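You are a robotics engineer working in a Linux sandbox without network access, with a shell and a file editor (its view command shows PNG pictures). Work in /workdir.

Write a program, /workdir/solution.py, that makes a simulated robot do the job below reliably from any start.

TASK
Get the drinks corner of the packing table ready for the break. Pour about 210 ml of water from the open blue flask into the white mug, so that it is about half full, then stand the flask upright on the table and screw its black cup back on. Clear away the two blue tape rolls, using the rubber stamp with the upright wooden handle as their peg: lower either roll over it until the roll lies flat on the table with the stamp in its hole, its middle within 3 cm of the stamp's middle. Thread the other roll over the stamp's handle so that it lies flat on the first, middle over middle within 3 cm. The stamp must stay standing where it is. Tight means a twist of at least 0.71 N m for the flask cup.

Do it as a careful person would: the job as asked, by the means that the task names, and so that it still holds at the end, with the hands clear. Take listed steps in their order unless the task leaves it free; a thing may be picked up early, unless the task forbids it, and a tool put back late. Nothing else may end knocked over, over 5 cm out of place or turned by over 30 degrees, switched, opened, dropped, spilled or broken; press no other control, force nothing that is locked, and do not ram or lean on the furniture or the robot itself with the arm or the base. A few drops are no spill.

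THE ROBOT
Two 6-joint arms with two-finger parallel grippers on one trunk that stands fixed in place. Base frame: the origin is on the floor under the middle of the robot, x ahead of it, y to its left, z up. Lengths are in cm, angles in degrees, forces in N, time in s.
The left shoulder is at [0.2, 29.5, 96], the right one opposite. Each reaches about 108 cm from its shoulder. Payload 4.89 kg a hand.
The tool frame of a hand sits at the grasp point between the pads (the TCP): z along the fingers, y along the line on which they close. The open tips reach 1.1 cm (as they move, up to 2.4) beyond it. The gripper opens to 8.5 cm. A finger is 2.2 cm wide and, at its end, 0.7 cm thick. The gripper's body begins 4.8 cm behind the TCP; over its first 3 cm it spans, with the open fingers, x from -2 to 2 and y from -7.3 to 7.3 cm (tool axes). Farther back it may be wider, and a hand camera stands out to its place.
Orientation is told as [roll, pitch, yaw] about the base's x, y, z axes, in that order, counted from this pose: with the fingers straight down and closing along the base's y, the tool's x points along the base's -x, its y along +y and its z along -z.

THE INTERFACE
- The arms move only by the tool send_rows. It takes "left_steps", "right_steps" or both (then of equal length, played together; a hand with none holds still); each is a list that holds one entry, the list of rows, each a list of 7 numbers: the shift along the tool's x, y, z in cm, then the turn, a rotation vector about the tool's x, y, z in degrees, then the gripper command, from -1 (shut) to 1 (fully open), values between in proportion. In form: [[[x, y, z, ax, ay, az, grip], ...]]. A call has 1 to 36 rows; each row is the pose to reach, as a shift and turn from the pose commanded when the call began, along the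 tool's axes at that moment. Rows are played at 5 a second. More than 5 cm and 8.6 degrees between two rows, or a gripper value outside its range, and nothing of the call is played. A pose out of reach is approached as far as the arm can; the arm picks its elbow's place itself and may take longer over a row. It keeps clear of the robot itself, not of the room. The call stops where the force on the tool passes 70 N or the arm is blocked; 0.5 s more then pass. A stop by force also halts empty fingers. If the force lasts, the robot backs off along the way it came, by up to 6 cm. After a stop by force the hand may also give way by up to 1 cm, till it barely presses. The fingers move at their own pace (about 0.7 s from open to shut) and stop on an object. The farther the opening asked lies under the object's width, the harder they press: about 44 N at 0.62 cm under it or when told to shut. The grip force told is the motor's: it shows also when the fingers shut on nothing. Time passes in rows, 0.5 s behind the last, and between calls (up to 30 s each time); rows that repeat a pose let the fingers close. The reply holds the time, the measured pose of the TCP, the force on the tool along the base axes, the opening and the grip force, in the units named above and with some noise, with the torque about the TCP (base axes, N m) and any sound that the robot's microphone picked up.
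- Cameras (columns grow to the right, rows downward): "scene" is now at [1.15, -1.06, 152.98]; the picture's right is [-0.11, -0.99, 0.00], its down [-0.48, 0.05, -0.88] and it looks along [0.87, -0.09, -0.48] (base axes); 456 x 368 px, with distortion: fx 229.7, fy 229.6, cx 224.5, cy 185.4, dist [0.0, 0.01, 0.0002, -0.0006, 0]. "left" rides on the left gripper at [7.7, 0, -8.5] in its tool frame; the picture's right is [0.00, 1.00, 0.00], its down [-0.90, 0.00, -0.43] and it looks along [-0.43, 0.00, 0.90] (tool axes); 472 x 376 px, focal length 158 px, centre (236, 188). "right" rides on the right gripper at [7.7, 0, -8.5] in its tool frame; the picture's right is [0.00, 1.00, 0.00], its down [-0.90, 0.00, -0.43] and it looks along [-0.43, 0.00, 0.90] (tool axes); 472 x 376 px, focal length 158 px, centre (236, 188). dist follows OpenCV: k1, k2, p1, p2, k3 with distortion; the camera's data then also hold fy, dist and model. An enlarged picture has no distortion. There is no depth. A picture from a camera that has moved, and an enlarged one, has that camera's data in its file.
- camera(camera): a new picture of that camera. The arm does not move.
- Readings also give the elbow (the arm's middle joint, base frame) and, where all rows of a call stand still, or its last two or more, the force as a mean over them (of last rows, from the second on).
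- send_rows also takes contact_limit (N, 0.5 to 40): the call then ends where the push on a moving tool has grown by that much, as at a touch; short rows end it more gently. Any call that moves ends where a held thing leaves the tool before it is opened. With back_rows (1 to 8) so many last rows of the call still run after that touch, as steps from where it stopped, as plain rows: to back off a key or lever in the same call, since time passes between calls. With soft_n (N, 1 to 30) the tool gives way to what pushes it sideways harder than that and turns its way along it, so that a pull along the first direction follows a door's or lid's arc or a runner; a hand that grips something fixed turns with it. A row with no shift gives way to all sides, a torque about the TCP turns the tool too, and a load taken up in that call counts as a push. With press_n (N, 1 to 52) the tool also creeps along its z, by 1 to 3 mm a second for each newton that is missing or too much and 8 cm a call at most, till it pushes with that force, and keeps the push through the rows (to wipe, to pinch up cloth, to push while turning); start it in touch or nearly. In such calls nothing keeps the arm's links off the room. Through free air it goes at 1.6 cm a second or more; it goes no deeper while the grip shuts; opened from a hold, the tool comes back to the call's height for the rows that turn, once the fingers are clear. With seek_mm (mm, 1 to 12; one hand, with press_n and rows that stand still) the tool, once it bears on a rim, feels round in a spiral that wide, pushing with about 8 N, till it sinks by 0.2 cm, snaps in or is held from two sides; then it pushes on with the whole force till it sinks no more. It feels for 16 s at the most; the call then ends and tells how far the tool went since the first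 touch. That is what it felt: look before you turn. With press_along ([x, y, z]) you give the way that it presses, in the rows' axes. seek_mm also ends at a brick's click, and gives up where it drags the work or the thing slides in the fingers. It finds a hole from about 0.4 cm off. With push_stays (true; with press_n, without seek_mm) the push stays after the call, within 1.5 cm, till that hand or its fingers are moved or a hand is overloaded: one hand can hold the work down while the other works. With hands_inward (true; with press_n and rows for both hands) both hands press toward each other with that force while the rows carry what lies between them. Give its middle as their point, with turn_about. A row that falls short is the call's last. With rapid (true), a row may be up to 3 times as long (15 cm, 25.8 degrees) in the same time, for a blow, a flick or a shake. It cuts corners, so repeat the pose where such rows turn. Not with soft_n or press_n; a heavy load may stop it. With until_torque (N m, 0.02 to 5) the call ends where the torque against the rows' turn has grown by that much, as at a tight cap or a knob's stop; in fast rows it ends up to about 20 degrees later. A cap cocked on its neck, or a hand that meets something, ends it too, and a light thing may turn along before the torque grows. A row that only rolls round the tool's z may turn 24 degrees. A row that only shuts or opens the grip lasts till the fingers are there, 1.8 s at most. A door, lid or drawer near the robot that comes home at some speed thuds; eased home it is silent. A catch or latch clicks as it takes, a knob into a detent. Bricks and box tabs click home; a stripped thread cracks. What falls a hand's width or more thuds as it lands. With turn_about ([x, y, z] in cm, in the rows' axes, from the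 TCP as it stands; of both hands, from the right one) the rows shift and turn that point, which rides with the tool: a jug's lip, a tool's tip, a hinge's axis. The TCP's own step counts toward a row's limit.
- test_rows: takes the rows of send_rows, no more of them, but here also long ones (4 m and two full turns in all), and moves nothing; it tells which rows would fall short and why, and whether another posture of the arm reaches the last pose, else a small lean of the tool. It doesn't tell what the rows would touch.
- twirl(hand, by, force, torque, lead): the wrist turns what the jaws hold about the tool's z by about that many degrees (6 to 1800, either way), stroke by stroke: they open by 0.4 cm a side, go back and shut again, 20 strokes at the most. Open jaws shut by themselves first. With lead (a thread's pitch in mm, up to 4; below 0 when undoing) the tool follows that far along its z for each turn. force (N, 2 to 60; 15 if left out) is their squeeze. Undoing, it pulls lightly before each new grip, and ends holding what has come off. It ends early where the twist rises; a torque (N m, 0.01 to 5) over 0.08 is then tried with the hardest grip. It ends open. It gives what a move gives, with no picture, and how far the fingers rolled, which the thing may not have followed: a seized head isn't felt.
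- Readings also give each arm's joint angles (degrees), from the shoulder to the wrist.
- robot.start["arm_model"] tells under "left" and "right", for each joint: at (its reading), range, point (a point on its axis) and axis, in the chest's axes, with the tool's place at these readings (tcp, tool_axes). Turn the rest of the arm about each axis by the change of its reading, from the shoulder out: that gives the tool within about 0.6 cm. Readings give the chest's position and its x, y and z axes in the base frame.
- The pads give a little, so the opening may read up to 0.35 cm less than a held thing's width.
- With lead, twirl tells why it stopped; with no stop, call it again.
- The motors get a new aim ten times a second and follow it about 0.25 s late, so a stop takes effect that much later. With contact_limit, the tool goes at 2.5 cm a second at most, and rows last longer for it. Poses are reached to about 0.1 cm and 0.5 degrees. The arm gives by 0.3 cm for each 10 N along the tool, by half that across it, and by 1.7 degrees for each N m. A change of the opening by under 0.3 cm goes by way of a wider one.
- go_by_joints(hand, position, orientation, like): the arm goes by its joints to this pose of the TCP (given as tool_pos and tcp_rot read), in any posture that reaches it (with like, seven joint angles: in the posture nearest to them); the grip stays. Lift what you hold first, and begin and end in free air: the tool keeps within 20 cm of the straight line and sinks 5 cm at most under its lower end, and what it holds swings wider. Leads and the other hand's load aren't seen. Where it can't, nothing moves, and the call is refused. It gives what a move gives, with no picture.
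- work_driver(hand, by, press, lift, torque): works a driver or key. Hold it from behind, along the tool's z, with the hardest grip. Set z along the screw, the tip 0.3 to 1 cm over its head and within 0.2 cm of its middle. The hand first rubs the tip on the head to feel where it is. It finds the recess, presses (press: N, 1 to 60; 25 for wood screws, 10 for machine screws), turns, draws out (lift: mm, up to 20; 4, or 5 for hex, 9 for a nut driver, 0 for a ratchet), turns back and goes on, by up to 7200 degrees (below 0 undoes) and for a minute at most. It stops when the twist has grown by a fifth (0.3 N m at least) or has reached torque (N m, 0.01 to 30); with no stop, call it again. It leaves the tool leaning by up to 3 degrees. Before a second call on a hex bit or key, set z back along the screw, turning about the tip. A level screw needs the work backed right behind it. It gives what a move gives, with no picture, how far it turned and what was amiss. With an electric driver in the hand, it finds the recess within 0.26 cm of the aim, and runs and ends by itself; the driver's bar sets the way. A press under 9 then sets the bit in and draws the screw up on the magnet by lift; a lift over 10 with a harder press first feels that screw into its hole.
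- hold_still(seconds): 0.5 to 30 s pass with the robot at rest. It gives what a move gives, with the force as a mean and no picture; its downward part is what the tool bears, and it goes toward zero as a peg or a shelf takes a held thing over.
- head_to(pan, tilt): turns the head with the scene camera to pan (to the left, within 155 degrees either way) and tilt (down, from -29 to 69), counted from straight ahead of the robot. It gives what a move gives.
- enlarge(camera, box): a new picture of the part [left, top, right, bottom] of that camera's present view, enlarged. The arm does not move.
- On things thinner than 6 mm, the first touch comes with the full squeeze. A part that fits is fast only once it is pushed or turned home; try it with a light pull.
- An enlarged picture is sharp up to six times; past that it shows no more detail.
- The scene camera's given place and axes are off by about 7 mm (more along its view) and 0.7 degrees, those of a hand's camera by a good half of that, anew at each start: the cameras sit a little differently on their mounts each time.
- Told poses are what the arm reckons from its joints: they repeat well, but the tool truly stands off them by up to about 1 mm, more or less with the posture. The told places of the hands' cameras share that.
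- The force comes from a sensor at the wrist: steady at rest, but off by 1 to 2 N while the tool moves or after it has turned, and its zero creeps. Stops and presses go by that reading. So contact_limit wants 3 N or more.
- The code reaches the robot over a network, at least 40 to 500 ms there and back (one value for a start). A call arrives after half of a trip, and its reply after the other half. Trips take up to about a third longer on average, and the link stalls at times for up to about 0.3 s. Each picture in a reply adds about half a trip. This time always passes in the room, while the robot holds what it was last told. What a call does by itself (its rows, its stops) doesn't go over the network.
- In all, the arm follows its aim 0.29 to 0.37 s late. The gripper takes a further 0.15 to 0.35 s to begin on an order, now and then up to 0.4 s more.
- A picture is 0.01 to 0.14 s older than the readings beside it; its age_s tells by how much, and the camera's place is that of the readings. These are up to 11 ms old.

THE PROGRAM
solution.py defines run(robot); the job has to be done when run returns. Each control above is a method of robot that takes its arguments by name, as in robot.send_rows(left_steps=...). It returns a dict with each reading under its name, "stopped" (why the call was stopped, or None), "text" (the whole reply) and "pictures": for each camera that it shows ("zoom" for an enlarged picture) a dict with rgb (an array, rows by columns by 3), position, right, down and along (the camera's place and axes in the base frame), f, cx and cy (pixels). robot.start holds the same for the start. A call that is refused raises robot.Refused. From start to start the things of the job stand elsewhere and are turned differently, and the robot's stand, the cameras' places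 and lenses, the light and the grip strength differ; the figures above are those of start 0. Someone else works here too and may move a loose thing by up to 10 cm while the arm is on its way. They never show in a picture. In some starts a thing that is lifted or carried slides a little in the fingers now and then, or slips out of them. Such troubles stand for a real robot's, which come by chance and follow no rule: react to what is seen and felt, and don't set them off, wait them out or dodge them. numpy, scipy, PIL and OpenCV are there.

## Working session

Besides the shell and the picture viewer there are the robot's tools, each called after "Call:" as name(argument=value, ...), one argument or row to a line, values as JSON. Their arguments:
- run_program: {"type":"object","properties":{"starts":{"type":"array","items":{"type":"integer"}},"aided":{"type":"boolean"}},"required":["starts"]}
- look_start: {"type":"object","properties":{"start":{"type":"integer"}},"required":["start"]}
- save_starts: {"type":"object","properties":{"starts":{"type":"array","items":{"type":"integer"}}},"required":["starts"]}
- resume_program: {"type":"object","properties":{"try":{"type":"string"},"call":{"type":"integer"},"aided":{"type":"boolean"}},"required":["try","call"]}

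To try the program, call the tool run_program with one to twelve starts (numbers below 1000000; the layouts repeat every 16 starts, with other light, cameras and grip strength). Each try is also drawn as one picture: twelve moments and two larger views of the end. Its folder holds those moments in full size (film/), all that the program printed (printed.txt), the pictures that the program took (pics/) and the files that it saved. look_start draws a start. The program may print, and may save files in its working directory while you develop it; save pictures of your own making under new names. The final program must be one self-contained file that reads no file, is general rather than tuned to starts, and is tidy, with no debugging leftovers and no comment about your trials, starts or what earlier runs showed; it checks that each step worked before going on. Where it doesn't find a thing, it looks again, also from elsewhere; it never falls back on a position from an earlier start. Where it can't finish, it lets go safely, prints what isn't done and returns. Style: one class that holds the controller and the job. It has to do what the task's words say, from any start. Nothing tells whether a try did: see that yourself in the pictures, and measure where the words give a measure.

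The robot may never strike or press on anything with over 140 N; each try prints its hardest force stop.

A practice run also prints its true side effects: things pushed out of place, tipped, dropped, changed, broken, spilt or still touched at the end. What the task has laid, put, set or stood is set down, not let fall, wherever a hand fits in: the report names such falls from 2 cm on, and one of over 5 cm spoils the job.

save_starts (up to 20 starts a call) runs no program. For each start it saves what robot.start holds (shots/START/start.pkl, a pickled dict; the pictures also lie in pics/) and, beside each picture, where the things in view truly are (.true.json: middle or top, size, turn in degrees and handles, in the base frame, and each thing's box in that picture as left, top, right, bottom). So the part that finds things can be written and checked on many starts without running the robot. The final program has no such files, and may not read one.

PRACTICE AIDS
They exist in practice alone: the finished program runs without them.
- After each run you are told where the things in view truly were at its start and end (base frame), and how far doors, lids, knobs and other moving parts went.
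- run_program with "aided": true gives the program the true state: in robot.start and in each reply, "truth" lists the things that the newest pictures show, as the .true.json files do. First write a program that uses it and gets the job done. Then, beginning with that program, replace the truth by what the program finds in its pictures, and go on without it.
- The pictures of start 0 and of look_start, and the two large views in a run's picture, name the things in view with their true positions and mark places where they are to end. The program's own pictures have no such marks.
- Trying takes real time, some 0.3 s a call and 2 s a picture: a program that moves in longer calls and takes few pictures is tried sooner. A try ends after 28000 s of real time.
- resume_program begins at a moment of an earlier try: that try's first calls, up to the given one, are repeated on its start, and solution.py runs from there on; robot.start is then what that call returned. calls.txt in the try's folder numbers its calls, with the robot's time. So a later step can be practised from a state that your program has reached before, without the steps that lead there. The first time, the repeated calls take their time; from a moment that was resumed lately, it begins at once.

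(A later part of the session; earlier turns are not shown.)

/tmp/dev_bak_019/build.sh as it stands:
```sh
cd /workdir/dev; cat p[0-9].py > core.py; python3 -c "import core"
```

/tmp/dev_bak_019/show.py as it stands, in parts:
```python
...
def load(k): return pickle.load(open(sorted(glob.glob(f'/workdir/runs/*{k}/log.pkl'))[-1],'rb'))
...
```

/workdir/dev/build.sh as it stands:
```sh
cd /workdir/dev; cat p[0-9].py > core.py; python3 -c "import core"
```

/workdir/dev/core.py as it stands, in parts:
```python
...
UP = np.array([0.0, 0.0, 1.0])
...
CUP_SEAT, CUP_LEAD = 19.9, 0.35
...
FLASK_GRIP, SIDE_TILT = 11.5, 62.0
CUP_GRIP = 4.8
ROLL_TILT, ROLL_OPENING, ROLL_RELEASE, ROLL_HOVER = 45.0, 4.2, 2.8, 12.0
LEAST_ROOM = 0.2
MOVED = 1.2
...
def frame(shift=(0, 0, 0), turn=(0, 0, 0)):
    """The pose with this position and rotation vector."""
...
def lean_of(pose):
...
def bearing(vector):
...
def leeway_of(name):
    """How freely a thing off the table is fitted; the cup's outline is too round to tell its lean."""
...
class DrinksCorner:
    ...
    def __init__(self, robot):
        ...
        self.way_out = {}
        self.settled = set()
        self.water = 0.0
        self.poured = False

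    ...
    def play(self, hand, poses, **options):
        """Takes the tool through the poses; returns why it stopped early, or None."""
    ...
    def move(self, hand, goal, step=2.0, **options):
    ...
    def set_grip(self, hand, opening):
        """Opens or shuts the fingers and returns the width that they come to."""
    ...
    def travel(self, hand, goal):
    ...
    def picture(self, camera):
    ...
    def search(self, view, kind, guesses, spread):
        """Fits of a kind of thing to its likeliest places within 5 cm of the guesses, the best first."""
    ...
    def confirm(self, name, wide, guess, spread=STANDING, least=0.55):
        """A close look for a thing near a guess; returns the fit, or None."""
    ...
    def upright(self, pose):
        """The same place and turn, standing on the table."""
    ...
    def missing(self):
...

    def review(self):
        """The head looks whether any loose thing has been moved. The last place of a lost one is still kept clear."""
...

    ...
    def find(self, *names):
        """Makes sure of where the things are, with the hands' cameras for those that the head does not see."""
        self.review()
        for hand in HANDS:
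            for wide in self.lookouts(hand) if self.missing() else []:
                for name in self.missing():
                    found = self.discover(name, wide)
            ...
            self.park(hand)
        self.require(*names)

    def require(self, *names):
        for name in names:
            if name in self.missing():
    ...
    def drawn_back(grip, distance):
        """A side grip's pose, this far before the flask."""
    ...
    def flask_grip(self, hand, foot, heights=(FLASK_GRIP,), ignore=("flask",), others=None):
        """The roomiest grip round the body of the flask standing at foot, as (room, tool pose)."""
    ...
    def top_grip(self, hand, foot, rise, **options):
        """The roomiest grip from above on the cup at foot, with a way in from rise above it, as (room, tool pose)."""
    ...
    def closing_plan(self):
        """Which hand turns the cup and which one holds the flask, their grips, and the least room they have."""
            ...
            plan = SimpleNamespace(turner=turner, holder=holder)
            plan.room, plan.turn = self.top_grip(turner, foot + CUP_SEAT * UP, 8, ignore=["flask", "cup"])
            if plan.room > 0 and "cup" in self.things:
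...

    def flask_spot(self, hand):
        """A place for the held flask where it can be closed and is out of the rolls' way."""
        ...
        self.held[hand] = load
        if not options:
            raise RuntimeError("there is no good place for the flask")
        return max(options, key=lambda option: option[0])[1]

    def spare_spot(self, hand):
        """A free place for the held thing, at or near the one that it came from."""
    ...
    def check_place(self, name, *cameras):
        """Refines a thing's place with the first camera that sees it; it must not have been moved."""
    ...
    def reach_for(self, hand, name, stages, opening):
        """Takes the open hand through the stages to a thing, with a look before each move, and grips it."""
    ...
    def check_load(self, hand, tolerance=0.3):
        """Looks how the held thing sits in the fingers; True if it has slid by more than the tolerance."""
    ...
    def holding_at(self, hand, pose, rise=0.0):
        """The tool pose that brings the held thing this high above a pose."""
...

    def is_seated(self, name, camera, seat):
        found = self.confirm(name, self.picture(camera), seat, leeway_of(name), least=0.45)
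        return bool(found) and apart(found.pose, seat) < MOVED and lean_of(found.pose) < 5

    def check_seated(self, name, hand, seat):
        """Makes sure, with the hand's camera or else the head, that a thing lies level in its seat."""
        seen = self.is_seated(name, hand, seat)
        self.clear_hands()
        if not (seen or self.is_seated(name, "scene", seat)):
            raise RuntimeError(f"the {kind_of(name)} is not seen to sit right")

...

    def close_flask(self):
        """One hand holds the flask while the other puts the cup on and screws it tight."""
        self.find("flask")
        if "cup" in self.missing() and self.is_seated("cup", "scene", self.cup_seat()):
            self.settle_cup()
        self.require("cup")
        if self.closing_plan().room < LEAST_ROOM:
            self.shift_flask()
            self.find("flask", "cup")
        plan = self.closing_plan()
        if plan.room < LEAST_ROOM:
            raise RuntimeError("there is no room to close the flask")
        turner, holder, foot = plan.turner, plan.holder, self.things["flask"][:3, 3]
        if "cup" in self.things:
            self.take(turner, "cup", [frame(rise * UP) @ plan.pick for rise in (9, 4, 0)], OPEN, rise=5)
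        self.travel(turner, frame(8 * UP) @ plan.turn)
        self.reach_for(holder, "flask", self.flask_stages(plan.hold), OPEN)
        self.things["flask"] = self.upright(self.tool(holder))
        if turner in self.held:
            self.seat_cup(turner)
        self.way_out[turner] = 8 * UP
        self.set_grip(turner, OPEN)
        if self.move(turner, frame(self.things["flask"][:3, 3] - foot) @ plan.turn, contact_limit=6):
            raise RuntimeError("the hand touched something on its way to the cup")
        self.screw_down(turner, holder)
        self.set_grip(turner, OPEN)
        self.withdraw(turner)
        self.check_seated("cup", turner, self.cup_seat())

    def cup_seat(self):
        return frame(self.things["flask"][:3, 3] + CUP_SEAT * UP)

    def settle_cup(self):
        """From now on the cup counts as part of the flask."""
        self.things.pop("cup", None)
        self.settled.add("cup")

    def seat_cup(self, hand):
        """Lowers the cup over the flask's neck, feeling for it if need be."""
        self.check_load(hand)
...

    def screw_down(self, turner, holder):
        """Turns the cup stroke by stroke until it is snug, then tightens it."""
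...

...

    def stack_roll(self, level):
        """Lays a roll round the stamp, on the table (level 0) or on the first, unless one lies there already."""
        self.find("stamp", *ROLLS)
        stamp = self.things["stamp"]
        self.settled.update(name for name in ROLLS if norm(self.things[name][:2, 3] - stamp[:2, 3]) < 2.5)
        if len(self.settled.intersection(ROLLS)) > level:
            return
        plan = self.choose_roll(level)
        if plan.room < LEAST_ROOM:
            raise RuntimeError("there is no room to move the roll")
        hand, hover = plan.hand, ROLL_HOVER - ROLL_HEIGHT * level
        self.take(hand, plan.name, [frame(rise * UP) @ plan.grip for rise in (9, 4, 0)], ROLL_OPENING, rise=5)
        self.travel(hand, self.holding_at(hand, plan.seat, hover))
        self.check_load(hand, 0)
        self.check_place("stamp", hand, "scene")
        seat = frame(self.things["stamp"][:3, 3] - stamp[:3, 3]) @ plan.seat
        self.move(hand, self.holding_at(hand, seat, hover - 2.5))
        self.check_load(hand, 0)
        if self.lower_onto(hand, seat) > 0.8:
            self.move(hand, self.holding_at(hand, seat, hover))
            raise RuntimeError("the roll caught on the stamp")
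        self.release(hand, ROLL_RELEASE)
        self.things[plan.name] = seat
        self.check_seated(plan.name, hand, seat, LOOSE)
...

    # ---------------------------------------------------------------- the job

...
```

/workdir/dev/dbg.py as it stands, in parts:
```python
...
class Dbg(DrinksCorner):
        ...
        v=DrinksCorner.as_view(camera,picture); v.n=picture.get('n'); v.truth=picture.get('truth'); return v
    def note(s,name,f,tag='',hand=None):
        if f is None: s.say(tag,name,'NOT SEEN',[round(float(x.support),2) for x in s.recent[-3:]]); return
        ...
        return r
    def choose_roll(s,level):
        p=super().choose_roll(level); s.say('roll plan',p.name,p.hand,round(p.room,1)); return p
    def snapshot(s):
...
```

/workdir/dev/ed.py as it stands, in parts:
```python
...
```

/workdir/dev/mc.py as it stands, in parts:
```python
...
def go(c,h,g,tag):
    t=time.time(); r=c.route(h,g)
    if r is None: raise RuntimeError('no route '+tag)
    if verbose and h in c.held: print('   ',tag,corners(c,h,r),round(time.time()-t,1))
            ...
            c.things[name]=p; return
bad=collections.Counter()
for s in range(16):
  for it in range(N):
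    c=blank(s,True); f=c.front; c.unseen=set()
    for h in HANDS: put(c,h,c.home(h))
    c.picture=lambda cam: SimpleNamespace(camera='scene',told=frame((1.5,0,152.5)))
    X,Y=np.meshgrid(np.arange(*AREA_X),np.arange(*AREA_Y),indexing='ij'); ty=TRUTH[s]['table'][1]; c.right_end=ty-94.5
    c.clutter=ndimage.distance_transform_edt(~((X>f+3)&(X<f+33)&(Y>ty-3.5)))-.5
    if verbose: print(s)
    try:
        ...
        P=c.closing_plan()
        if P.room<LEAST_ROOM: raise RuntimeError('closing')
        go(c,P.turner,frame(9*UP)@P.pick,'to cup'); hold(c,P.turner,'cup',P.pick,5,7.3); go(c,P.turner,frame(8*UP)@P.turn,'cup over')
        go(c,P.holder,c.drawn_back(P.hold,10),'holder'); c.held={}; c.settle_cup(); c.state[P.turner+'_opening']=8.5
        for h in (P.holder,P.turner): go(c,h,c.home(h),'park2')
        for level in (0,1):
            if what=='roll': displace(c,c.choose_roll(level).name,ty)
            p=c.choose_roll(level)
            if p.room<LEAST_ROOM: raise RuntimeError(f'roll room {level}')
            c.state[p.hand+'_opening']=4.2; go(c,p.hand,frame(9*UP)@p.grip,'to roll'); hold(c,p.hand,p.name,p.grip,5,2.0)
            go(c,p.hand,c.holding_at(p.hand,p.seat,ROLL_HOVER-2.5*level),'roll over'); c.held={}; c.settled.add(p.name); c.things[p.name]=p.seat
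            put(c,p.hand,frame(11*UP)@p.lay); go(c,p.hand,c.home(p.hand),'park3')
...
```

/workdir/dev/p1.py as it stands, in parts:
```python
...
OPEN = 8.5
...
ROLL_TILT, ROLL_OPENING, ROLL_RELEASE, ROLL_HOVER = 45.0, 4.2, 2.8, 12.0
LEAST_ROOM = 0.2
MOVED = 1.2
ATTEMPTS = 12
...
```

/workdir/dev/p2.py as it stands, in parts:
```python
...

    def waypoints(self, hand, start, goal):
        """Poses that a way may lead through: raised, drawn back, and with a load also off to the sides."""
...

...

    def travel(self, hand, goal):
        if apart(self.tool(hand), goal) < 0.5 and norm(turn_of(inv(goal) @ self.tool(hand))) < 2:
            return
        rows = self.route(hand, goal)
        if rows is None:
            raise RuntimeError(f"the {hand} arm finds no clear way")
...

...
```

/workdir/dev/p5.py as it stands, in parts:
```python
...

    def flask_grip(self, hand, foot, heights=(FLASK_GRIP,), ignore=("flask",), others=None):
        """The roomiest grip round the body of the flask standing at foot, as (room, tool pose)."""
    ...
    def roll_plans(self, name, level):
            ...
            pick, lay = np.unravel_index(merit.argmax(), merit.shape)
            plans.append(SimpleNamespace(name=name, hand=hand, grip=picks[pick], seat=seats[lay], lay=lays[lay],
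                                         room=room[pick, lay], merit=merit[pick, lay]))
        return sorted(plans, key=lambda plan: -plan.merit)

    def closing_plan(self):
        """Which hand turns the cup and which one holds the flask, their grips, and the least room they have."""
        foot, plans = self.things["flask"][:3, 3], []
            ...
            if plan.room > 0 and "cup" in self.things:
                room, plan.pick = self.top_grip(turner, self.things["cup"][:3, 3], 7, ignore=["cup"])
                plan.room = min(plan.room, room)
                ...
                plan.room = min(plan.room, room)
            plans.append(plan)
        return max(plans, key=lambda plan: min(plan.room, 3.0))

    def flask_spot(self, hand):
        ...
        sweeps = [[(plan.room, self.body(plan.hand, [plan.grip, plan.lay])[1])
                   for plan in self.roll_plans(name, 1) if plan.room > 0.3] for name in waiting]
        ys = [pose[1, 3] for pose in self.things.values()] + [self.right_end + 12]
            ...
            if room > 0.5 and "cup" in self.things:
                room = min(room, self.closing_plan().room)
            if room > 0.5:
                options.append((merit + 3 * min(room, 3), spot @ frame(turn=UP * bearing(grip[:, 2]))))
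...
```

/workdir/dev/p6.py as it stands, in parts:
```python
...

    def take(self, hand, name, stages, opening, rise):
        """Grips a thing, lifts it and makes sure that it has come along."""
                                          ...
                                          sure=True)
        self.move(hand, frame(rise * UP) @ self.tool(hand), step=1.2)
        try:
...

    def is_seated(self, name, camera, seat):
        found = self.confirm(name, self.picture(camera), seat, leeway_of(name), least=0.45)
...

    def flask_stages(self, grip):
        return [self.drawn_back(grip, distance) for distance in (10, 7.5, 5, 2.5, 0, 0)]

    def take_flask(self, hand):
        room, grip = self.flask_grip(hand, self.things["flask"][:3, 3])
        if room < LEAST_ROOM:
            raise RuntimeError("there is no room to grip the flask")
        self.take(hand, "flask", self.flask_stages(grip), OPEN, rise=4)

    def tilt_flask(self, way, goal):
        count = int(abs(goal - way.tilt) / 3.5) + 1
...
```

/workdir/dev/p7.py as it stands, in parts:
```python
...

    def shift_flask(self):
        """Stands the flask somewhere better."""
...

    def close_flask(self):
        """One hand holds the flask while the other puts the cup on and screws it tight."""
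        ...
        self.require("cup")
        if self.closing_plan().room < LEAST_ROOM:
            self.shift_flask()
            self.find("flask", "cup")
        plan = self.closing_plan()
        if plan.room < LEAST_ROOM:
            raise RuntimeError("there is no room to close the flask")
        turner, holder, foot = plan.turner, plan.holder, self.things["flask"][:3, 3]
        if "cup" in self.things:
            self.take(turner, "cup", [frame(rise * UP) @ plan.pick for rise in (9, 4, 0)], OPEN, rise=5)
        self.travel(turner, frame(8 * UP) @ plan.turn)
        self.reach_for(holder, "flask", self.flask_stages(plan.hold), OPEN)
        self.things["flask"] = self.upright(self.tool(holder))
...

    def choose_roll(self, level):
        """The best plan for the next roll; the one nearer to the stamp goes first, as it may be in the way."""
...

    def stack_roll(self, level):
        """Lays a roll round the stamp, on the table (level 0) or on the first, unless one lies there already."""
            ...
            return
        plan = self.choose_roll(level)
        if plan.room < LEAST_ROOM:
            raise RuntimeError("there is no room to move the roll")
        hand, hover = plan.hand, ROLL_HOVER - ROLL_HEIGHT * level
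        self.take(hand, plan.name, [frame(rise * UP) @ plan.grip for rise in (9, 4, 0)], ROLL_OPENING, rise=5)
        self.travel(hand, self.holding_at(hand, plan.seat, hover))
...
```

```bash
cd /workdir/dev && python3 - <<'E'
from ed import sub
sub('mc.py',"""        if P.room<LEAST_ROOM: raise RuntimeError('closing')
""","""        if P.room<LEAST_ROOM:
            bad['shifted']+=1
            h=max(HANDS[::-1],key=lambda h:min(c.flask_grip(h,c.things['flask'][:3,3])[0],1.0)); room,g=c.flask_grip(h,c.things['flask'][:3,3])
            if room<LEAST_ROOM: raise RuntimeError('shift grip')
            go(c,h,c.drawn_back(g,10),'to flask2'); hold(c,h,'flask',g,4,7.4)
            try: g=c.flask_spot(h)
            except RuntimeError: c.things.pop('flask'); raise RuntimeError(f"no spot; cup rooms {[round(c.top_grip(k,c.things['cup'][:3,3],7,ignore=['cup'])[0],1) for k in HANDS]}")
            go(c,h,c.holding_at(h,g,3),'to spot2'); put(c,h,c.drawn_back(c.holding_at(h,g),10)); c.held={}; c.things['flask']=g; c.state[h+'_opening']=8.5
            go(c,h,c.home(h),'park'); P=c.closing_plan()
""")
sub('mc.py',"    if r is None: raise RuntimeError('no route '+tag)","    if r is None: pickle.dump((c.__dict__|dict(picture=0,robot=0),h,g),open(f'/tmp/noroute{s}.pkl','wb')); raise RuntimeError('no route '+tag+str(c.clearance(h,[c.tool(h),g],others=c.other_arm(h)))+h)")
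E
export OMP_NUM_THREADS=1; (timeout 560 python3 mc.py 1 roll 5 > /tmp/mc_roll.txt &  timeout 560 python3 mc.py 2 cup 3 > /tmp/mc_cup.txt; wait); cat /tmp/mc_roll.txt /tmp/mc_cup.txt
```

```text
0 no route to roll[15.39  0.93]right {'mug': [82, -27], 'stamp': [66, 29], 'roll 1': [75, 34], 'roll 2': [91, -6], 'flask': [68, -14]}
2 roll room 1 {'mug': [84, -35], 'stamp': [68, 24], 'roll 1': [68, 24], 'roll 2': [96, -20], 'flask': [66, -24]}
2 no route roll over[2.51 3.84]right {'mug': [84, -35], 'stamp': [68, 24], 'roll 1': [68, 24], 'roll 2': [99, -11], 'flask': [66, -24]}
2 roll room 1 {'mug': [84, -35], 'stamp': [68, 24], 'roll 1': [68, 24], 'roll 2': [94, -21], 'flask': [66, -24]}
3 no route roll over[3.21 3.84]right {'mug': [64, -41], 'stamp': [77, 17], 'roll 1': [76, 17], 'roll 2': [94, -18], 'flask': [72, -24]}
3 no route roll over[1.86 3.84]right {'mug': [64, -41], 'stamp': [77, 17], 'roll 1': [85, 25], 'roll 2': [86, -16], 'flask': [72, -24]}
3 no route roll over[3.89 3.84]right {'mug': [64, -41], 'stamp': [77, 17], 'roll 1': [76, 17], 'roll 2': [93, -21], 'flask': [72, -24]}
roll {'no route to roll[15.39  0.93]right': 1, 'roll room 1': 2, 'no route roll over[2.51 3.84]right': 1, 'no route roll over[3.21 3.84]right': 1, 'no route roll over[1.86 3.84]right': 1, 'no route roll over[3.89 3.84]right': 1} of 80
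6 no spot; cup rooms [np.float64(-99.0), np.float64(-99.0)] {'cup': [90, 3], 'mug': [84, -43], 'stamp': [86, 18], 'roll 1': [77, 8], 'roll 2': [84, -10]}
10 no route to roll[24.23  2.23]left {'mug': [71, -22], 'stamp': [77, 17], 'roll 1': [77, 17], 'roll 2': [94, -16], 'flask': [61, -6]}
10 no route to roll[24.23  1.7 ]left {'mug': [71, -22], 'stamp': [77, 17], 'roll 1': [77, 17], 'roll 2': [94, -16], 'flask': [61, 1]}
12 no spot; cup rooms [np.float64(-99.0), np.float64(-99.0)] {'cup': [92, 13], 'mug': [80, -31], 'stamp': [79, 31], 'roll 1': [89, 28], 'roll 2': [97, -11]}
12 no route to roll[24.23  3.09]left {'mug': [80, -31], 'stamp': [79, 31], 'roll 1': [79, 31], 'roll 2': [97, -11], 'flask': [61, 6]}
14 roll room 1 {'mug': [62, -30], 'stamp': [82, 33], 'roll 1': [82, 33], 'roll 2': [83, -7], 'flask': [68, 6]}
15 no spot; cup rooms [np.float64(-99.0), np.float64(-99.0)] {'cup': [92, 3], 'mug': [86, -25], 'stamp': [65, 26], 'roll 1': [86, 27], 'roll 2': [87, -6]}
cup {'shifted': 22, 'no spot; cup rooms [np.float64(-99.0), np.float64(-99.0)]': 3, 'no route to roll[24.23  2.23]left': 1, 'no route to roll[24.23  1.7 ]left': 1, 'no route to roll[24.23  3.09]left': 1, 'roll room 1': 1} of 48
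```

```bash
cd /workdir/dev && cat > nr.py <<'E'
from off import *
for f in sorted(glob.glob('/tmp/noroute*.pkl')):
    d,h,g=pickle.load(open(f,'rb')); c=blank(); c.__dict__.update(d)
    s=c.tool(h); print(f,h,s[:3,3],round(bearing(s[:,2])),g[:3,3],round(bearing(g[:,2])), 'ROUTE' if c.route(h,g) else 'none')
    P=np.array(c.line(s,g,3,8)); ok,B=c.body(h,P)
    print('  reach',ok.astype(int)); print('  things',c.gap_to_things(B).min(1).round(1)); print('  room',c.gap_to_room(B).min(1).round(1))
    for p in (s,g): print('  up',c.clearance(h,[frame(UP*r)@p for r in (0,3,7,14,24,34)]).round(1))
E
python3 nr.py
```

```text
/tmp/noroute0.pkl right [ 35.   -50.01 130.  ] 0 [ 78.26  31.36 102.2 ] 64 none
  reach [1 1 1 1 1 1 1 1 1 1 1 1 1 1 1 1 1 1 1 1 1 1 1 1 1 1 1 1 1 1 1 1 1 1 1]
  things [43.2 41.6 39.  36.4 33.6 30.9 28.3 25.6 23.1 20.6 18.2 15.9 13.7 11.2  9.   7.1  5.5  4.   3.4  3.1  3.5  4.2  5.7  7.7  6.7  4.2  2.   0.  -1.4 -2.  -0.9 -0.2  0.7  0.8  0.9]
  room [15.6 16.1 16.9 17.8 18.7 19.7 20.7 21.9 23.2 24.5 25.8 25.3 24.9 24.8 24.8 25.1 25.5 26.1 26.9 27.7 28.7 29.8 31.  30.4 29.  27.6 26.2 24.8 23.  20.4 17.8 15.2 12.7 11.1 10.5]
  up [ 15.4  15.4  15.4  15.4 -99.  -99. ]
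  up [  0.9 -99.  -99.  -99.  -99.  -99. ]
/tmp/noroute10.pkl left [ 35.    50.   130.01] 0 [ 90.57 -18.04 102.2 ] -49 none
  reach [1 1 1 1 1 1 1 1 1 1 1 1 1 1 1 1 1 1 1 1 1 1 1 1 1 1 1 1 1 1 1 1 1 1]
  things [48.5 46.9 44.1 41.4 38.6 35.9 33.1 30.4 27.7 25.  22.3 19.6 17.  14.4 11.8  9.3  6.9  4.8  3.   1.8  0.7  0.8  1.   2.3  2.2  1.6 -0.6 -2.6 -3.9 -3.5 -2.1 -0.1  1.1  1.7]
  room [29.9 29.4 28.6 27.7 26.9 26.  25.2 24.4 23.  21.7 20.7 20.  19.8 19.9 20.3 21.  21.9 22.9 23.8 24.8 25.4 24.7 23.7 22.8 22.1 20.9 19.1 17.2 15.4 13.6 11.8 10.   9.   8.5]
  up [ 30.1  31.5  32.2  33.3 -99.  -99. ]
  up [  1.7 -99.  -99.  -99.  -99.  -99. ]
/tmp/noroute12.pkl left [ 34.99  50.01 129.99] 0 [ 93.28 -14.13 102.2 ] -38 none
  reach [1 1 1 1 1 1 1 1 1 1 1 1 1 1 1 1 1 1 1 1 1 1 1 1 1 1 1 1 1 1 1 1 1]
  things [44.5 42.8 40.  37.2 34.3 31.5 28.7 26.  23.2 20.4 17.7 15.  12.3  9.7  7.2  4.9  2.9  1.5  1.1  0.8  1.7  0.6  0.3  1.  -0.  -1.7 -3.2 -4.7 -3.1 -0.8  1.6  3.1  3.1]
  room [29.9 29.4 28.5 27.6 26.8 25.9 25.1 24.1 22.9 21.9 21.4 21.2 21.4 21.9 22.6 23.6 24.6 25.5 26.6 27.  26.  25.1 24.4 23.5 21.6 19.6 17.7 15.7 13.8 11.8  9.9  8.7  8.2]
  up [ 30.1  32.2  32.7  33.6 -99.  -99. ]
  up [  3.1 -99.  -99.  -99.  -99.  -99. ]
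/tmp/noroute2.pkl right [ 94.84 -10.    98.2 ] 66 [ 65.05  28.23 105.2 ] 24 none
  reach [1 1 1 1 1 1 1 1 1 1 1 1 1 1 1 1 1 1 1]
  things [ 1.9  0.4 -1.6 -2.5 -3.  -4.3 -5.6 -6.2 -5.2 -2.5  0.5  3.7  5.6  3.7  2.6  3.   3.4  3.7  3.8]
  room [ 6.   5.8  5.6  7.5  9.4 11.3 13.1 14.9 16.8 18.7 19.  17.  15.  12.9 10.8  8.8  7.   6.   5.6]
  up [  2.5   2.5   2.1   2.1 -99.  -99. ]
  up [  3.8   6.8  10.8  17.5 -99.  -99. ]
/tmp/noroute3.pkl right [ 87.94 -21.19  98.2 ] 77 [ 75.6   21.95 105.2 ] 0 none
  reach [1 1 1 1 1 1 1 1 1 1 1 1 1 1 1 1 1 1]
  things [ 3.2  1.6 -0.9 -2.7 -6.3 -6.  -2.8 -1.7 -1.9 -1.6  0.5  3.6  3.5  2.5  2.9  3.4  3.7  3.8]
  room [ 6.   5.8  5.3  4.9  5.6  6.6  7.5  8.4  9.4 10.5 11.6 12.7 14.  15.  15.1 12.7 11.4 10.9]
  up [  3.9   3.2   2.1   2.1   2.1 -99. ]
  up [  3.8   6.8  10.8 -99.  -99.  -99. ]
```

```bash
cd /workdir/dev && python3 - <<'E'
from ed import sub
s=open('p2.py').read()
a=s.index("    def waypoints"); b=s.index("    def travel")
s=s[:a]+'''    def waypoints(self, hand, start, goal, load):
        """Poses that a way may lead through: raised, drawn back, and with a load also off to the sides."""
        halfway = frame((goal[:3, 3] - start[:3, 3]) / 2) @ start @ frame(turn=turn_of(inv(start) @ goal) / 2)
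        poses = [] if load else [self.home(hand)]
        for pose in (start, halfway, goal):
            outward = bearing(pose[:3, 3] - self.base[hand])
            shifts = [UP * rise - back * heading(outward) for rise, back in product((0, 7, 14, 24, 34), (0, 10, 24))]
            if not load:
                lookout = self.base[hand] + 52 * heading(outward) + 34 * UP
                poses += [hand_pose(lookout, outward, 15, roll) for roll in (-90, 0, 90)]
            elif pose is not start:
                shifts += [14 * heading(azimuth) + UP * (level - pose[2, 3])
                           for azimuth, level in product(range(0, 360, 45), (start[2, 3], goal[2, 3]))]
            poses += [frame(shift) @ pose for shift in shifts if pose[2, 3] + shift[2] < self.table + 62]
        return poses

    def hazard(self, start, goal, load):
        """The extra cost of carrying a load along a line: it is best kept low and over bare table."""
        feet = np.linspace((start @ load.pose)[:3, 3], (goal @ load.pose)[:3, 3], 12)
        below = np.array([(x, y, self.table, SIZE[kind_of(load.name)][0] + 2) for x, y, _ in feet])
        gap = np.min([self.gap_to_things(below, [load.name]), self.gap_to_room(below),
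                      below[:, 0] - below[:, 3] - self.front, below[:, 1] - below[:, 3] - self.right_end], axis=0)
        return norm(feet[-1] - feet[0]) * np.mean(3 * (gap < 0) + 0.15 * (feet[:, 2] - self.table))

    def route(self, hand, start, goal, load=None, margin=3.0):
        """Rows along the cheapest way that keeps the margin from everything, except near its ends; or None."""
        nodes = [start, goal] + self.waypoints(hand, start, goal, load)
        room = partial(self.clearance, hand, ignore=[load and load.name], others=self.other_arm(hand), load=load)
        ends = room([start, goal])

        def free(one, other):
            poses = np.array(self.line(nodes[one], nodes[other], 2.0, 5.0))
            from_ends = norm(poses[:, None, :3, 3] - np.array([start[:3, 3], goal[:3, 3]]), axis=2)
            eased = np.where(ends > -50, ends - 0.4 + 0.15 * from_ends, np.where(from_ends < 4, ends, margin))
            return (room(poses) >= np.minimum(eased.min(1), margin)).all()

        def effort(one, other):
            return apart(nodes[one], nodes[other]) + 12 * norm(nodes[one][:3, :3] - nodes[other][:3, :3])

        queue, seen = [(0.0, 0.0, [0])], set()
        while queue:
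            _, cost, chain = heapq.heappop(queue)
            last = chain[-1]
            if last in seen or (len(chain) > 1 and not free(*chain[-2:])):
                continue
            if last == 1:
                step = 3.0 if load else 4.2
                return [pose for a, b in zip(chain, chain[1:]) for pose in self.line(nodes[a], nodes[b], step)]
            seen.add(last)
            for node in set(range(len(nodes))) - seen:
                so_far = cost + 5 + effort(last, node) + (self.hazard(nodes[last], nodes[node], load) if load else 0)
                heapq.heappush(queue, (so_far + effort(node, 1), so_far, chain + [node]))
        return None

'''+s[b:]
open('p2.py','w').write(s)
sub('p2.py','''        if apart(self.tool(hand), goal) < 0.5 and norm(turn_of(inv(goal) @ self.tool(hand))) < 2:
            return
        rows = self.route(hand, goal)
''','''        start, load = self.tool(hand), self.held.get(hand)
        if apart(start, goal) < 0.5 and norm(turn_of(inv(start) @ goal)) < 2:
            return
        rows = self.route(hand, start, goal, load) or self.route(hand, start, goal, load, margin=1.0)
''')
sub('p5.py','''            plans.append(SimpleNamespace(name=name, hand=hand, grip=picks[pick], seat=seats[lay], lay=lays[lay],
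                                         room=room[pick, lay], merit=merit[pick, lay]))
        return sorted(plans, key=lambda plan: -plan.merit)
''','''            if room[pick, lay] >= LEAST_ROOM:
                plans.append(SimpleNamespace(name=name, hand=hand, load=load, grip=picks[pick], seat=seats[lay],
                                             lay=lays[lay], room=room[pick, lay], merit=merit[pick, lay]))
        return sorted(plans, key=lambda plan: -plan.merit)

    def roll_plan(self, level):
        """The best plan with clear ways for the next roll, or None. The roll nearer to the stamp goes first."""
        for name in sorted(set(ROLLS) - self.settled, key=lambda name: apart(self.things[name], self.things["stamp"])):
            for plan in self.roll_plans(name, level):
                over_stamp = frame((ROLL_HOVER - ROLL_HEIGHT * level) * UP) @ plan.lay
                if (self.route(plan.hand, self.tool(plan.hand), self.top_stages(plan.grip)[0])
                        and self.route(plan.hand, frame(LIFT * UP) @ plan.grip, over_stamp, plan.load)):
                    return plan
        return None
''')
sub('p5.py','''    def flask_grip(''','''    def side_stages(self, grip):
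        return [self.drawn_back(grip, distance) for distance in (10, 7.5, 5, 2.5, 0, 0)]

    @staticmethod
    def top_stages(grip):
        return [frame(rise * UP) @ grip for rise in (9, 4, 0)]

    def flask_grip(''')
sub('p5.py'," for plan in self.roll_plans(name, 1) if plan.room > 0.3] for name in waiting]"," for plan in self.roll_plans(name, 1)] for name in waiting]")
sub('p6.py','''    def flask_stages(self, grip):
        return [self.drawn_back(grip, distance) for distance in (10, 7.5, 5, 2.5, 0, 0)]

''','')
sub('p6.py','self.flask_stages(grip), OPEN, rise=4)','self.side_stages(grip), OPEN)')
sub('p6.py','def take(self, hand, name, stages, opening, rise):','def take(self, hand, name, stages, opening):')
sub('p6.py','frame(rise * UP) @ self.tool(hand), step=1.2)','frame(LIFT * UP) @ self.tool(hand), step=1.2)')
sub('p1.py','LEAST_ROOM = 0.2\n','LIFT = 4.5\nLEAST_ROOM = 0.2\n')
sub('p7.py','self.flask_stages(plan.hold)','self.side_stages(plan.hold)')
sub('p7.py','[frame(rise * UP) @ plan.pick for rise in (9, 4, 0)], OPEN, rise=5)','self.top_stages(plan.pick), OPEN)')
sub('p7.py','[frame(rise * UP) @ plan.grip for rise in (9, 4, 0)], ROLL_OPENING, rise=5)','self.top_stages(plan.grip), ROLL_OPENING)')
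s=open('p7.py').read()
a=s.index("    def choose_roll"); b=s.index("    def stack_roll"); s=s[:a]+s[b:]
a=s.index("    def shift_flask"); b=s.index("    def close_flask"); s=s[:a]+s[b:]
open('p7.py','w').write(s)
sub('p7.py','''        plan = self.choose_roll(level)
        if plan.room < LEAST_ROOM:
            raise RuntimeError("there is no room to move the roll")
''','''        plan = self.with_room(partial(self.roll_plan, level))
''')
sub('p7.py','''        if self.closing_plan().room < LEAST_ROOM:
            self.shift_flask()
            self.find("flask", "cup")
        plan = self.closing_plan()
        if plan.room < LEAST_ROOM:
            raise RuntimeError("there is no room to close the flask")
''','''        plan = self.with_room(self.closing_plan)
''')
sub('p6.py','''    def is_seated(''','''    def take_flask(self, *hands):
        """Takes the flask with the first of the hands that has room to."""
        for hand in hands:
            room, grip = self.flask_grip(hand, self.things["flask"][:3, 3])
            if room >= LEAST_ROOM:
                return self.take(hand, "flask", self.side_stages(grip), OPEN)
        raise RuntimeError("there is no room to grip the flask")

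    def with_room(self, planner):
        """The planner's plan. If it has none, the flask is first stood in a better place."""
        plan = planner()
        if not plan:
            self.take_flask("right", "left")
            self.clear_hands()
            plan = planner()
        if not plan:
            raise RuntimeError("the arms have too little room")
        return plan

    def is_seated(''')
sub('p6.py','''    def take_flask(self, hand):
        room, grip = self.flask_grip(hand, self.things["flask"][:3, 3])
        if room < LEAST_ROOM:
            raise RuntimeError("there is no room to grip the flask")
        self.take(hand, "flask", self.side_stages(grip), OPEN)

''','')
sub('p5.py','''their grips, and the least room they have."""''','''their grips and their least room; or None."""''')
sub('p5.py','''            plans.append(plan)
        return max(plans, key=lambda plan: min(plan.room, 3.0))
''','''            if plan.room >= LEAST_ROOM:
                plans.append(plan)
        return max(plans, key=lambda plan: min(plan.room, 3.0), default=None)
''')
sub('p5.py','''                room = min(room, self.closing_plan().room)
''','''                closing = self.closing_plan()
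                room = min(room, closing.room) if closing else 0.0
''')
sub('p5.py','self.things["cup"][:3, 3], 7, ignore','self.things["cup"][:3, 3], 9, ignore')
sub('dbg.py','''    def choose_roll(s,level):
        p=super().choose_roll(level); s.say('roll plan',p.name,p.hand,round(p.room,1)); return p''','''    def roll_plan(s,level):
        p=super().roll_plan(level); s.say('roll plan',p and (p.name,p.hand,round(float(p.room),1))); return p''')
sub('dbg.py','s.note(','s.log(',0); sub('dbg.py','def note(','def log(')
sub('mc.py',"r=c.route(h,g)","r=c.route(h,c.tool(h),g,c.held.get(h)) or c.route(h,c.tool(h),g,c.held.get(h),1.0)")
s=open('mc.py').read()
a=s.index("        if P.room<LEAST_ROOM:"); b=s.index("        go(c,P.turner,frame(9")
s=s[:a]+"        if not P: shift(c); P=c.closing_plan()\n"+s[b:]
s=s.replace("bad=collections.Counter()","""bad=collections.Counter()
def shift(c):
    bad['shifted']+=1
    h=max(HANDS[::-1],key=lambda h:min(c.flask_grip(h,c.things['flask'][:3,3])[0],.2)); room,g=c.flask_grip(h,c.things['flask'][:3,3])
    if room<LEAST_ROOM: raise RuntimeError('shift grip')
    go(c,h,c.drawn_back(g,10),'to flask2'); hold(c,h,'flask',g,4,7.4)
    g=c.flask_spot(h)
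    go(c,h,c.holding_at(h,g,3),'to spot2'); put(c,h,c.drawn_back(c.holding_at(h,g),10)); c.held={}; c.things['flask']=g; c.state[h+'_opening']=8.5
    go(c,h,c.home(h),'park')""")
s=s.replace("""            if what=='roll': displace(c,c.choose_roll(level).name,ty)
            p=c.choose_roll(level)
            if p.room<LEAST_ROOM: raise""","""            p=c.roll_plan(level)
            if what=='roll' and p: displace(c,p.name,ty); p=c.roll_plan(level)
            if not p: shift(c); p=c.roll_plan(level)
            if not p: raise""")
open('mc.py','w').write(s)
E
sh build.sh; awk 'length>120{print FILENAME": "FNR}' p?.py
export OMP_NUM_THREADS=1; (timeout 1500 python3 -u mc.py 1 roll 6 > /tmp/mc_roll.txt &  (timeout 900 python3 -u mc.py 2 cup 3 > /tmp/mc_cup.txt; python3 -u mc.py 2 mug 2 > /tmp/mc_mug.txt; python3 -u mc.py 2 flask 2 > /tmp/mc_flask.txt); wait); cat /tmp/mc_*.txt
```

```text
Still running in the background as job /tmp/bash_jobs.1000/02be4c921756 (pid 4066).
```

```bash
cat /tmp/bash_jobs.1000/02be4c921756/stdout /tmp/bash_jobs.1000/02be4c921756/stderr
```

```text
6 there is no good place for the flask {'cup': [90, 3], 'mug': [84, -43], 'stamp': [86, 18], 'roll 1': [77, 8], 'roll 2': [84, -10], 'flask': [64, 9]}
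10 there is no good place for the flask {'cup': [81, 0], 'mug': [71, -22], 'stamp': [77, 17], 'roll 1': [93, 0], 'roll 2': [94, -16], 'flask': [72, 8]}
12 there is no good place for the flask {'cup': [92, 13], 'mug': [80, -31], 'stamp': [79, 31], 'roll 1': [89, 28], 'roll 2': [97, -11], 'flask': [61, 30]}
15 there is no good place for the flask {'cup': [92, 3], 'mug': [86, -25], 'stamp': [65, 26], 'roll 1': [86, 27], 'roll 2': [87, -6], 'flask': [68, 16]}
cup {'shifted': 27, 'there is no good place for the flask': 4} of 48
flask {} of 32
mug {} of 32
roll {'shifted': 2} of 96
```

```bash
cd /workdir/dev && python3 - <<'E'
from ed import sub
sub('p1.py',"        self.settled = set()\n","        self.seats = {}\n        self.settled = set()\n")
sub('p4.py','''for those that the head does not see."""
''','''for those that the head does not see."""
        for name in self.missing():
            if name in self.seats and self.is_seated(name, "scene"):
                self.settle(name)
''')
sub('p4.py','''        self.require(*names)

    def require(self, *names):
''','')
sub('p4.py','''    def review(self):''','''    def is_seated(self, name, camera):
        """Whether a camera sees the thing lying level in the seat that it was bound for."""
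        found = self.confirm(name, self.picture(camera), self.seats[name], leeway_of(name), least=0.45)
        return bool(found) and apart(found.pose, self.seats[name]) < 1.8 and lean_of(found.pose) < 5

    def settle(self, name):
        """Books a thing as being in its seat; the cup counts as part of the flask from then on."""
        self.settled.add(name)
        self.things[name] = self.seats[name]
        if name == "cup":
            del self.things[name]

    def review(self):''')
sub('p6.py','''    def is_seated(self, name, camera, seat):
        found = self.confirm(name, self.picture(camera), seat, leeway_of(name), least=0.45)
        return bool(found) and apart(found.pose, seat) < MOVED and lean_of(found.pose) < 5

''','')
sub('p6.py','def check_seated(self, name, hand, seat):','def check_seated(self, name, hand):')
sub('p6.py','self.is_seated(name, hand, seat)','self.is_seated(name, hand)')
sub('p6.py','self.is_seated(name, "scene", seat)','self.is_seated(name, "scene")')
sub('p5.py','''        if not options:
            raise RuntimeError("there is no good place for the flask")
        return max(options, key=lambda option: option[0])[1]
''','''        return max(options, key=lambda option: option[0])[1] if options else self.spare_spot(hand)
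''')
s=open('p7.py').read()
a=s.index("    def close_flask"); b=s.index("    def screw_down")
s=s[:a]+'''    def close_flask(self):
        """One hand holds the flask while the other puts the cup on and screws it tight."""
        self.find("flask", "cup")
        plan = self.with_room(self.closing_plan)
        turner, holder, foot = plan.turner, plan.holder, self.things["flask"][:3, 3]
        self.seats["cup"] = frame(foot + CUP_SEAT * UP)
        if "cup" not in self.settled:
            self.take(turner, "cup", self.top_stages(plan.pick), OPEN)
        self.travel(turner, frame(CUP_HOVER * UP) @ plan.turn)
        self.reach_for(holder, "flask", self.side_stages(plan.hold), OPEN)
        self.things["flask"] = self.upright(self.tool(holder))
        correction = frame(self.things["flask"][:3, 3] - foot)
        self.seats["cup"] = correction @ self.seats["cup"]
        if turner in self.held:
            self.seat_cup(turner)
        self.way_out[turner] = CUP_HOVER * UP
        self.set_grip(turner, OPEN)
        if self.move(turner, correction @ plan.turn, contact_limit=6):
            raise RuntimeError("the hand touched something on its way to the cup")
        self.screw_down(turner, holder)
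        self.set_grip(turner, OPEN)
        self.withdraw(turner)
        self.check_seated("cup", turner)

    def seat_cup(self, hand):
        """Lowers the cup over the flask's neck, feeling for it if need be."""
        self.check_load(hand)
        seat = self.seats["cup"] @ frame(turn=UP * bearing((self.tool(hand) @ self.held[hand].pose)[:, 0]))
        self.move(hand, self.holding_at(hand, seat, 6.5))
        if self.lower_onto(hand, seat) > 1.2:
            self.play(hand, [self.tool(hand)] * 4, press_n=8, seek_mm=7)
        if apart(self.tool(hand), self.holding_at(hand, seat)) > 1.5:
            self.move(hand, frame(6 * UP) @ self.tool(hand))
            self.held[hand].sure = False
            raise RuntimeError("the cup caught on the flask's neck")
        del self.held[hand]
        self.settle("cup")

'''+s[b:]
a=s.index("    def stack_roll"); b=s.index("    # ---------------------------------------------------------------- the job")
s=s[:a]+'''    def stack_roll(self, level):
        """Lays a roll round the stamp, on the table (level 0) or on the first, unless one lies there already."""
        self.find("stamp", *ROLLS)
        if len(self.settled.intersection(ROLLS)) > level:
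            return
        plan = self.with_room(partial(self.roll_plan, level))
        name, hand, stamp, hover = plan.name, plan.hand, self.things["stamp"], ROLL_HOVER - ROLL_HEIGHT * level
        self.seats[name] = plan.seat
        self.take(hand, name, self.top_stages(plan.grip), ROLL_OPENING)
        self.travel(hand, self.holding_at(hand, plan.seat, hover))
        self.check_load(hand, 0)
        self.check_place("stamp", hand, "scene")
        self.seats[name] = seat = frame(self.things["stamp"][:3, 3] - stamp[:3, 3]) @ plan.seat
        self.move(hand, self.holding_at(hand, seat, hover - 2.5))
        self.check_load(hand, 0)
        if self.lower_onto(hand, seat) > 0.8:
            self.move(hand, self.holding_at(hand, seat, hover))
            raise RuntimeError("the roll caught on the stamp")
        self.release(hand, ROLL_RELEASE)
        self.check_seated(name, hand)
        self.settle(name)

'''+s[b:]
open('p7.py','w').write(s)
sub('p1.py','CUP_GRIP = 4.8\n','CUP_GRIP, CUP_HOVER = 4.8, 8.0\n')
sub('p5.py','foot + CUP_SEAT * UP, 8, ignore','foot + CUP_SEAT * UP, CUP_HOVER, ignore')
sub('mc.py',"c.settle_cup()","c.seats['cup']=0; c.settle('cup')")
E
sh build.sh; awk 'length>120{print FILENAME": "FNR}' p?.py; python3 -m pyflakes core.py 2>&1 | head; cat > slides.py <<'E'
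import sys,glob,re,numpy as np
for f in sorted(glob.glob(f'/workdir/runs/{sys.argv[1]}*/out.txt')):
    for l in open(f):
        m=re.search(r'in hand (\w+).*sup ([\d.]+).*open ([\d.]+) rel \[(.*?)\] \[(.*?)\]',l)
        if m and float(m[3])>1:
            a,b=(np.array(m[k].split(),float) for k in (4,5))
            if np.linalg.norm(a)>.55 or np.linalg.norm(b)>2.6 or float(m[2])<.55: print(f[14:25],l.strip()[:200])
E
python3 slides.py 020
```

```text
python3.13: No module named pyflakes
020_start32 [103 81s]    in hand flask right [65.15  4.93 94.17] lean 2.7 yaw 38 sup 0.55 err [0.1  0.11 0.2 ] TRUE slid [-0.  -0.   0.2] tilt 1 vs 0 open 7.24 rel [-0.5 -0.   0.4] [-0.2  2.9  0. ]
020_start32 [106 88s]  in hand flask right [ 82.59 -42.98  99.43] lean 0.4 yaw 0 sup 0.65 err [ 0.34 -0.03  0.08] TRUE slid [-0.1 -0.  -0.1] tilt 1 vs 3 open 7.24 rel [-0.4 -0.1 -0.1] [-0.4  3.2  0. ]
020_start32 [110 92s]  in hand flask right [ 82.37 -52.05  98.21] lean 55.0 yaw 12 sup 0.74 err [0.32 0.12 0.06] TRUE slid [-0.  -0.2 -0.1] tilt 54 vs 53 open 7.24 rel [-0.4 -0.2 -0.1] [-0.7  2.9  0. ]
020_start32 [114 95s]  in hand flask right [ 82.3  -53.83  98.03] lean 73.6 yaw 7 sup 0.72 err [0.23 0.21 0.11] TRUE slid [-0.1 -0.3 -0. ] tilt 74 vs 73 open 7.24 rel [-0.5 -0.1 -0. ] [-0.1  2.6 -0. ]
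020_start32 [122 104s]   in hand flask right [ 82.26 -54.1   98.19] lean 76.1 yaw 5 sup 0.73 err [0.27 0.18 0.03] TRUE slid [-0.1 -0.2  0. ] tilt 76 vs 75 open 7.24 rel [-0.5 -0.2  0. ] [-0.3  3.1  0. ]
020_start32 [172 159s]   in hand flask right [ 82.27 -54.17 102.95] lean 88.4 yaw 1 sup 0.67 err [0.2  0.27 0.01] TRUE slid [-0.  -0.3  0.1] tilt 88 vs 87 open 7.24 rel [-0.5 -0.2  0. ] [-0.3  2.8  0. ]
020_start32 [177 165s]   in hand flask right [ 82.43 -54.07 103.03] lean 88.7 yaw 1 sup 0.66 err [0.21 0.27 0.11] TRUE slid [-0.1 -0.3 -0. ] tilt 88 vs 87 open 7.24 rel [-0.5 -0.2  0. ] [-0.3  2.6  0. ]
020_start32 [295 350s]  in hand roll 2 left [ 66.17  28.95 101.88] lean 3.8 yaw -0 sup 0.92 err [-0.01  0.04 -0.18] TRUE slid [ 0.2 -0.   0.2] tilt 4 vs 0 open 2.04 rel [0.3 0.  0. ] [ 0.8 -3.9  0. ]
020_start32 [300 353s]  in hand roll 2 left [66.36 29.17 99.22] lean 4.2 yaw -0 sup 0.92 err [-0.02  0.03 -0.13] TRUE slid [0.4 0.  0. ] tilt 4 vs 4 open 1.96 rel [ 0.5  0.1 -0.1] [ 2.2 -7.7  0. ]
020_start33 [177 255s]   in hand flask right [ 64.4  -18.95  92.54] lean 1.3 yaw 21 sup 0.68 err [0.03 0.08 0.09] TRUE slid [-0.1 -0.  -0.7] tilt 1 vs 2 open 7.25 rel [ 0.3  0.1 -0.6] [ 0.3 -1.2 -0.1]
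020_start38 [329 463s]   in hand roll 2 left [76.12 17.51 94.57] lean 4.7 yaw -20 sup 0.81 err [ 0.02  0.1  -0.49] TRUE slid [-0.1  0.   0.3] tilt 0 vs 0 open 2.03 rel [-0.3  0.  -0.2] [-1.3  4.5 -0. ]
020_start38 [332 468s]  in hand roll 2 left [ 86.1   17.87 101.81] lean 0.5 yaw 0 sup 0.86 err [-0.    0.06 -0.54] TRUE slid [-0.1  0.   0.3] tilt 5 vs 5 open 2.03 rel [-0.2  0.  -0.2] [-1.2  4.4 -0. ]
020_start38 [337 471s]  in hand roll 2 left [86.23 17.9  99.31] lean 0.2 yaw 0 sup 0.88 err [ 0.03  0.11 -0.54] TRUE slid [-0.1 -0.1  0.3] tilt 4 vs 5 open 2.03 rel [-0.2  0.  -0.2] [-1.2  4.4 -0. ]
020_start38 [361 514s]   in hand roll 1 left [ 83.98 -10.2   94.52] lean 4.8 yaw -34 sup 0.83 err [-0.05  0.13 -0.54] TRUE slid [-0.   0.   0.2] tilt 1 vs 0 open 1.91 rel [-0.3  0.1 -0.3] [0.8 4.9 0. ]
020_start38 [364 520s]  in hand roll 1 left [ 86.26  18.43 101.72] lean 0.6 yaw -0 sup 0.84 err [-0.02  0.12 -0.53] TRUE slid [-0.1 -0.   0.2] tilt 5 vs 5 open 1.91 rel [-0.2  0.1 -0.3] [ 1.  5. -0.]
020_start38 [369 523s]  in hand roll 1 left [86.25 18.39 99.39] lean 0.3 yaw 0 sup 0.84 err [ 0.05  0.1  -0.56] TRUE slid [-0.1  0.   0.3] tilt 5 vs 5 open 1.91 rel [-0.2  0.1 -0.3] [ 0.8  5.1 -0. ]
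020_start42 [187 174s]   in hand flask right [ 67.09 -42.57  92.94] lean 3.1 yaw -0 sup 0.82 err [ 0.08 -0.13  0.27] TRUE slid [-0.   0.  -0.3] tilt 2 vs 1 open 7.24 rel [-0.9 -0.2 -0. ] [-0.3  4.2 -0. ]
```

```bash
cd /workdir; ls; ls dev; sh dev/build.sh; wc -l dev/core.py; cat dev/wrapper.py; cat dev/sum.sh; cat dev/show.py
```

```text
dev
pics
runs
shots
solution.py
start0
tab.py
__pycache__
build.sh
core.py
dbg.py
ed.py
lib0.py
mc.py
measure.py
mktruth.py
mont.py
nr.py
off.py
p1.py
p2.py
p3.py
p4.py
p5.py
p6.py
p7.py
show.py
slides.py
sum.sh
t1.py
t2.py
t3.py
t4.py
t5.py
tags.py
truth.json
wrapper.py
1232 dev/core.py
import sys; sys.path.insert(0,'/workdir/dev')
from dbg import *
def run(robot): go(robot,Dbg.do_job)
for d in /workdir/runs/$1*; do echo "== $(basename $d) $(grep -E 'down at' $d/out.txt | sed 's/.*\] *\(.*\) down at \([-0-9.]*\).*/\1 \2/' | tr '\n' ';')"; grep -E "While|Not done|Done|Error|END|SOUND|left the tool" $d/out.txt | cut -c1-130; done
import sys,pickle,glob,cv2,os; sys.path.insert(0,'/workdir/dev')
from mont import mont
def files(d):
    calls=[int(l.split()[0]) for l in open(d+'/calls.txt') if l.split()[3] in('camera','enlarge')]
    fs=[f for f in sorted(glob.glob(d+'/pics/*.png')) if '/000_' not in f]; assert len(fs)==len(calls),(len(fs),len(calls))
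    return dict(zip(calls,fs))
def drawn(d,L,n,over=True):
    im=cv2.imread(files(d)[n])[...,::-1].copy()
    for m,name,px,*_ in L['fits']:
        if m==n and over:
            for q in px[::2]: cv2.circle(im,tuple(int(round(max(-999,min(999,v)))) for v in q),1,(255,255,0),-1)
    cv2.putText(im,str(n),(3,14),0,.5,(255,0,0),2); return im
if __name__=='__main__':
    d=sorted(glob.glob(f'/workdir/runs/*{sys.argv[1]}'))[-1]
    L=pickle.load(open(d+'/log.pkl','rb')) if os.path.exists(d+'/log.pkl') else dict(fits=[])
    mont([drawn(d,L,abs(int(n)),int(n)>0) for n in sys.argv[4:]],'/tmp/m.png',int(sys.argv[2]),float(sys.argv[3]))
```

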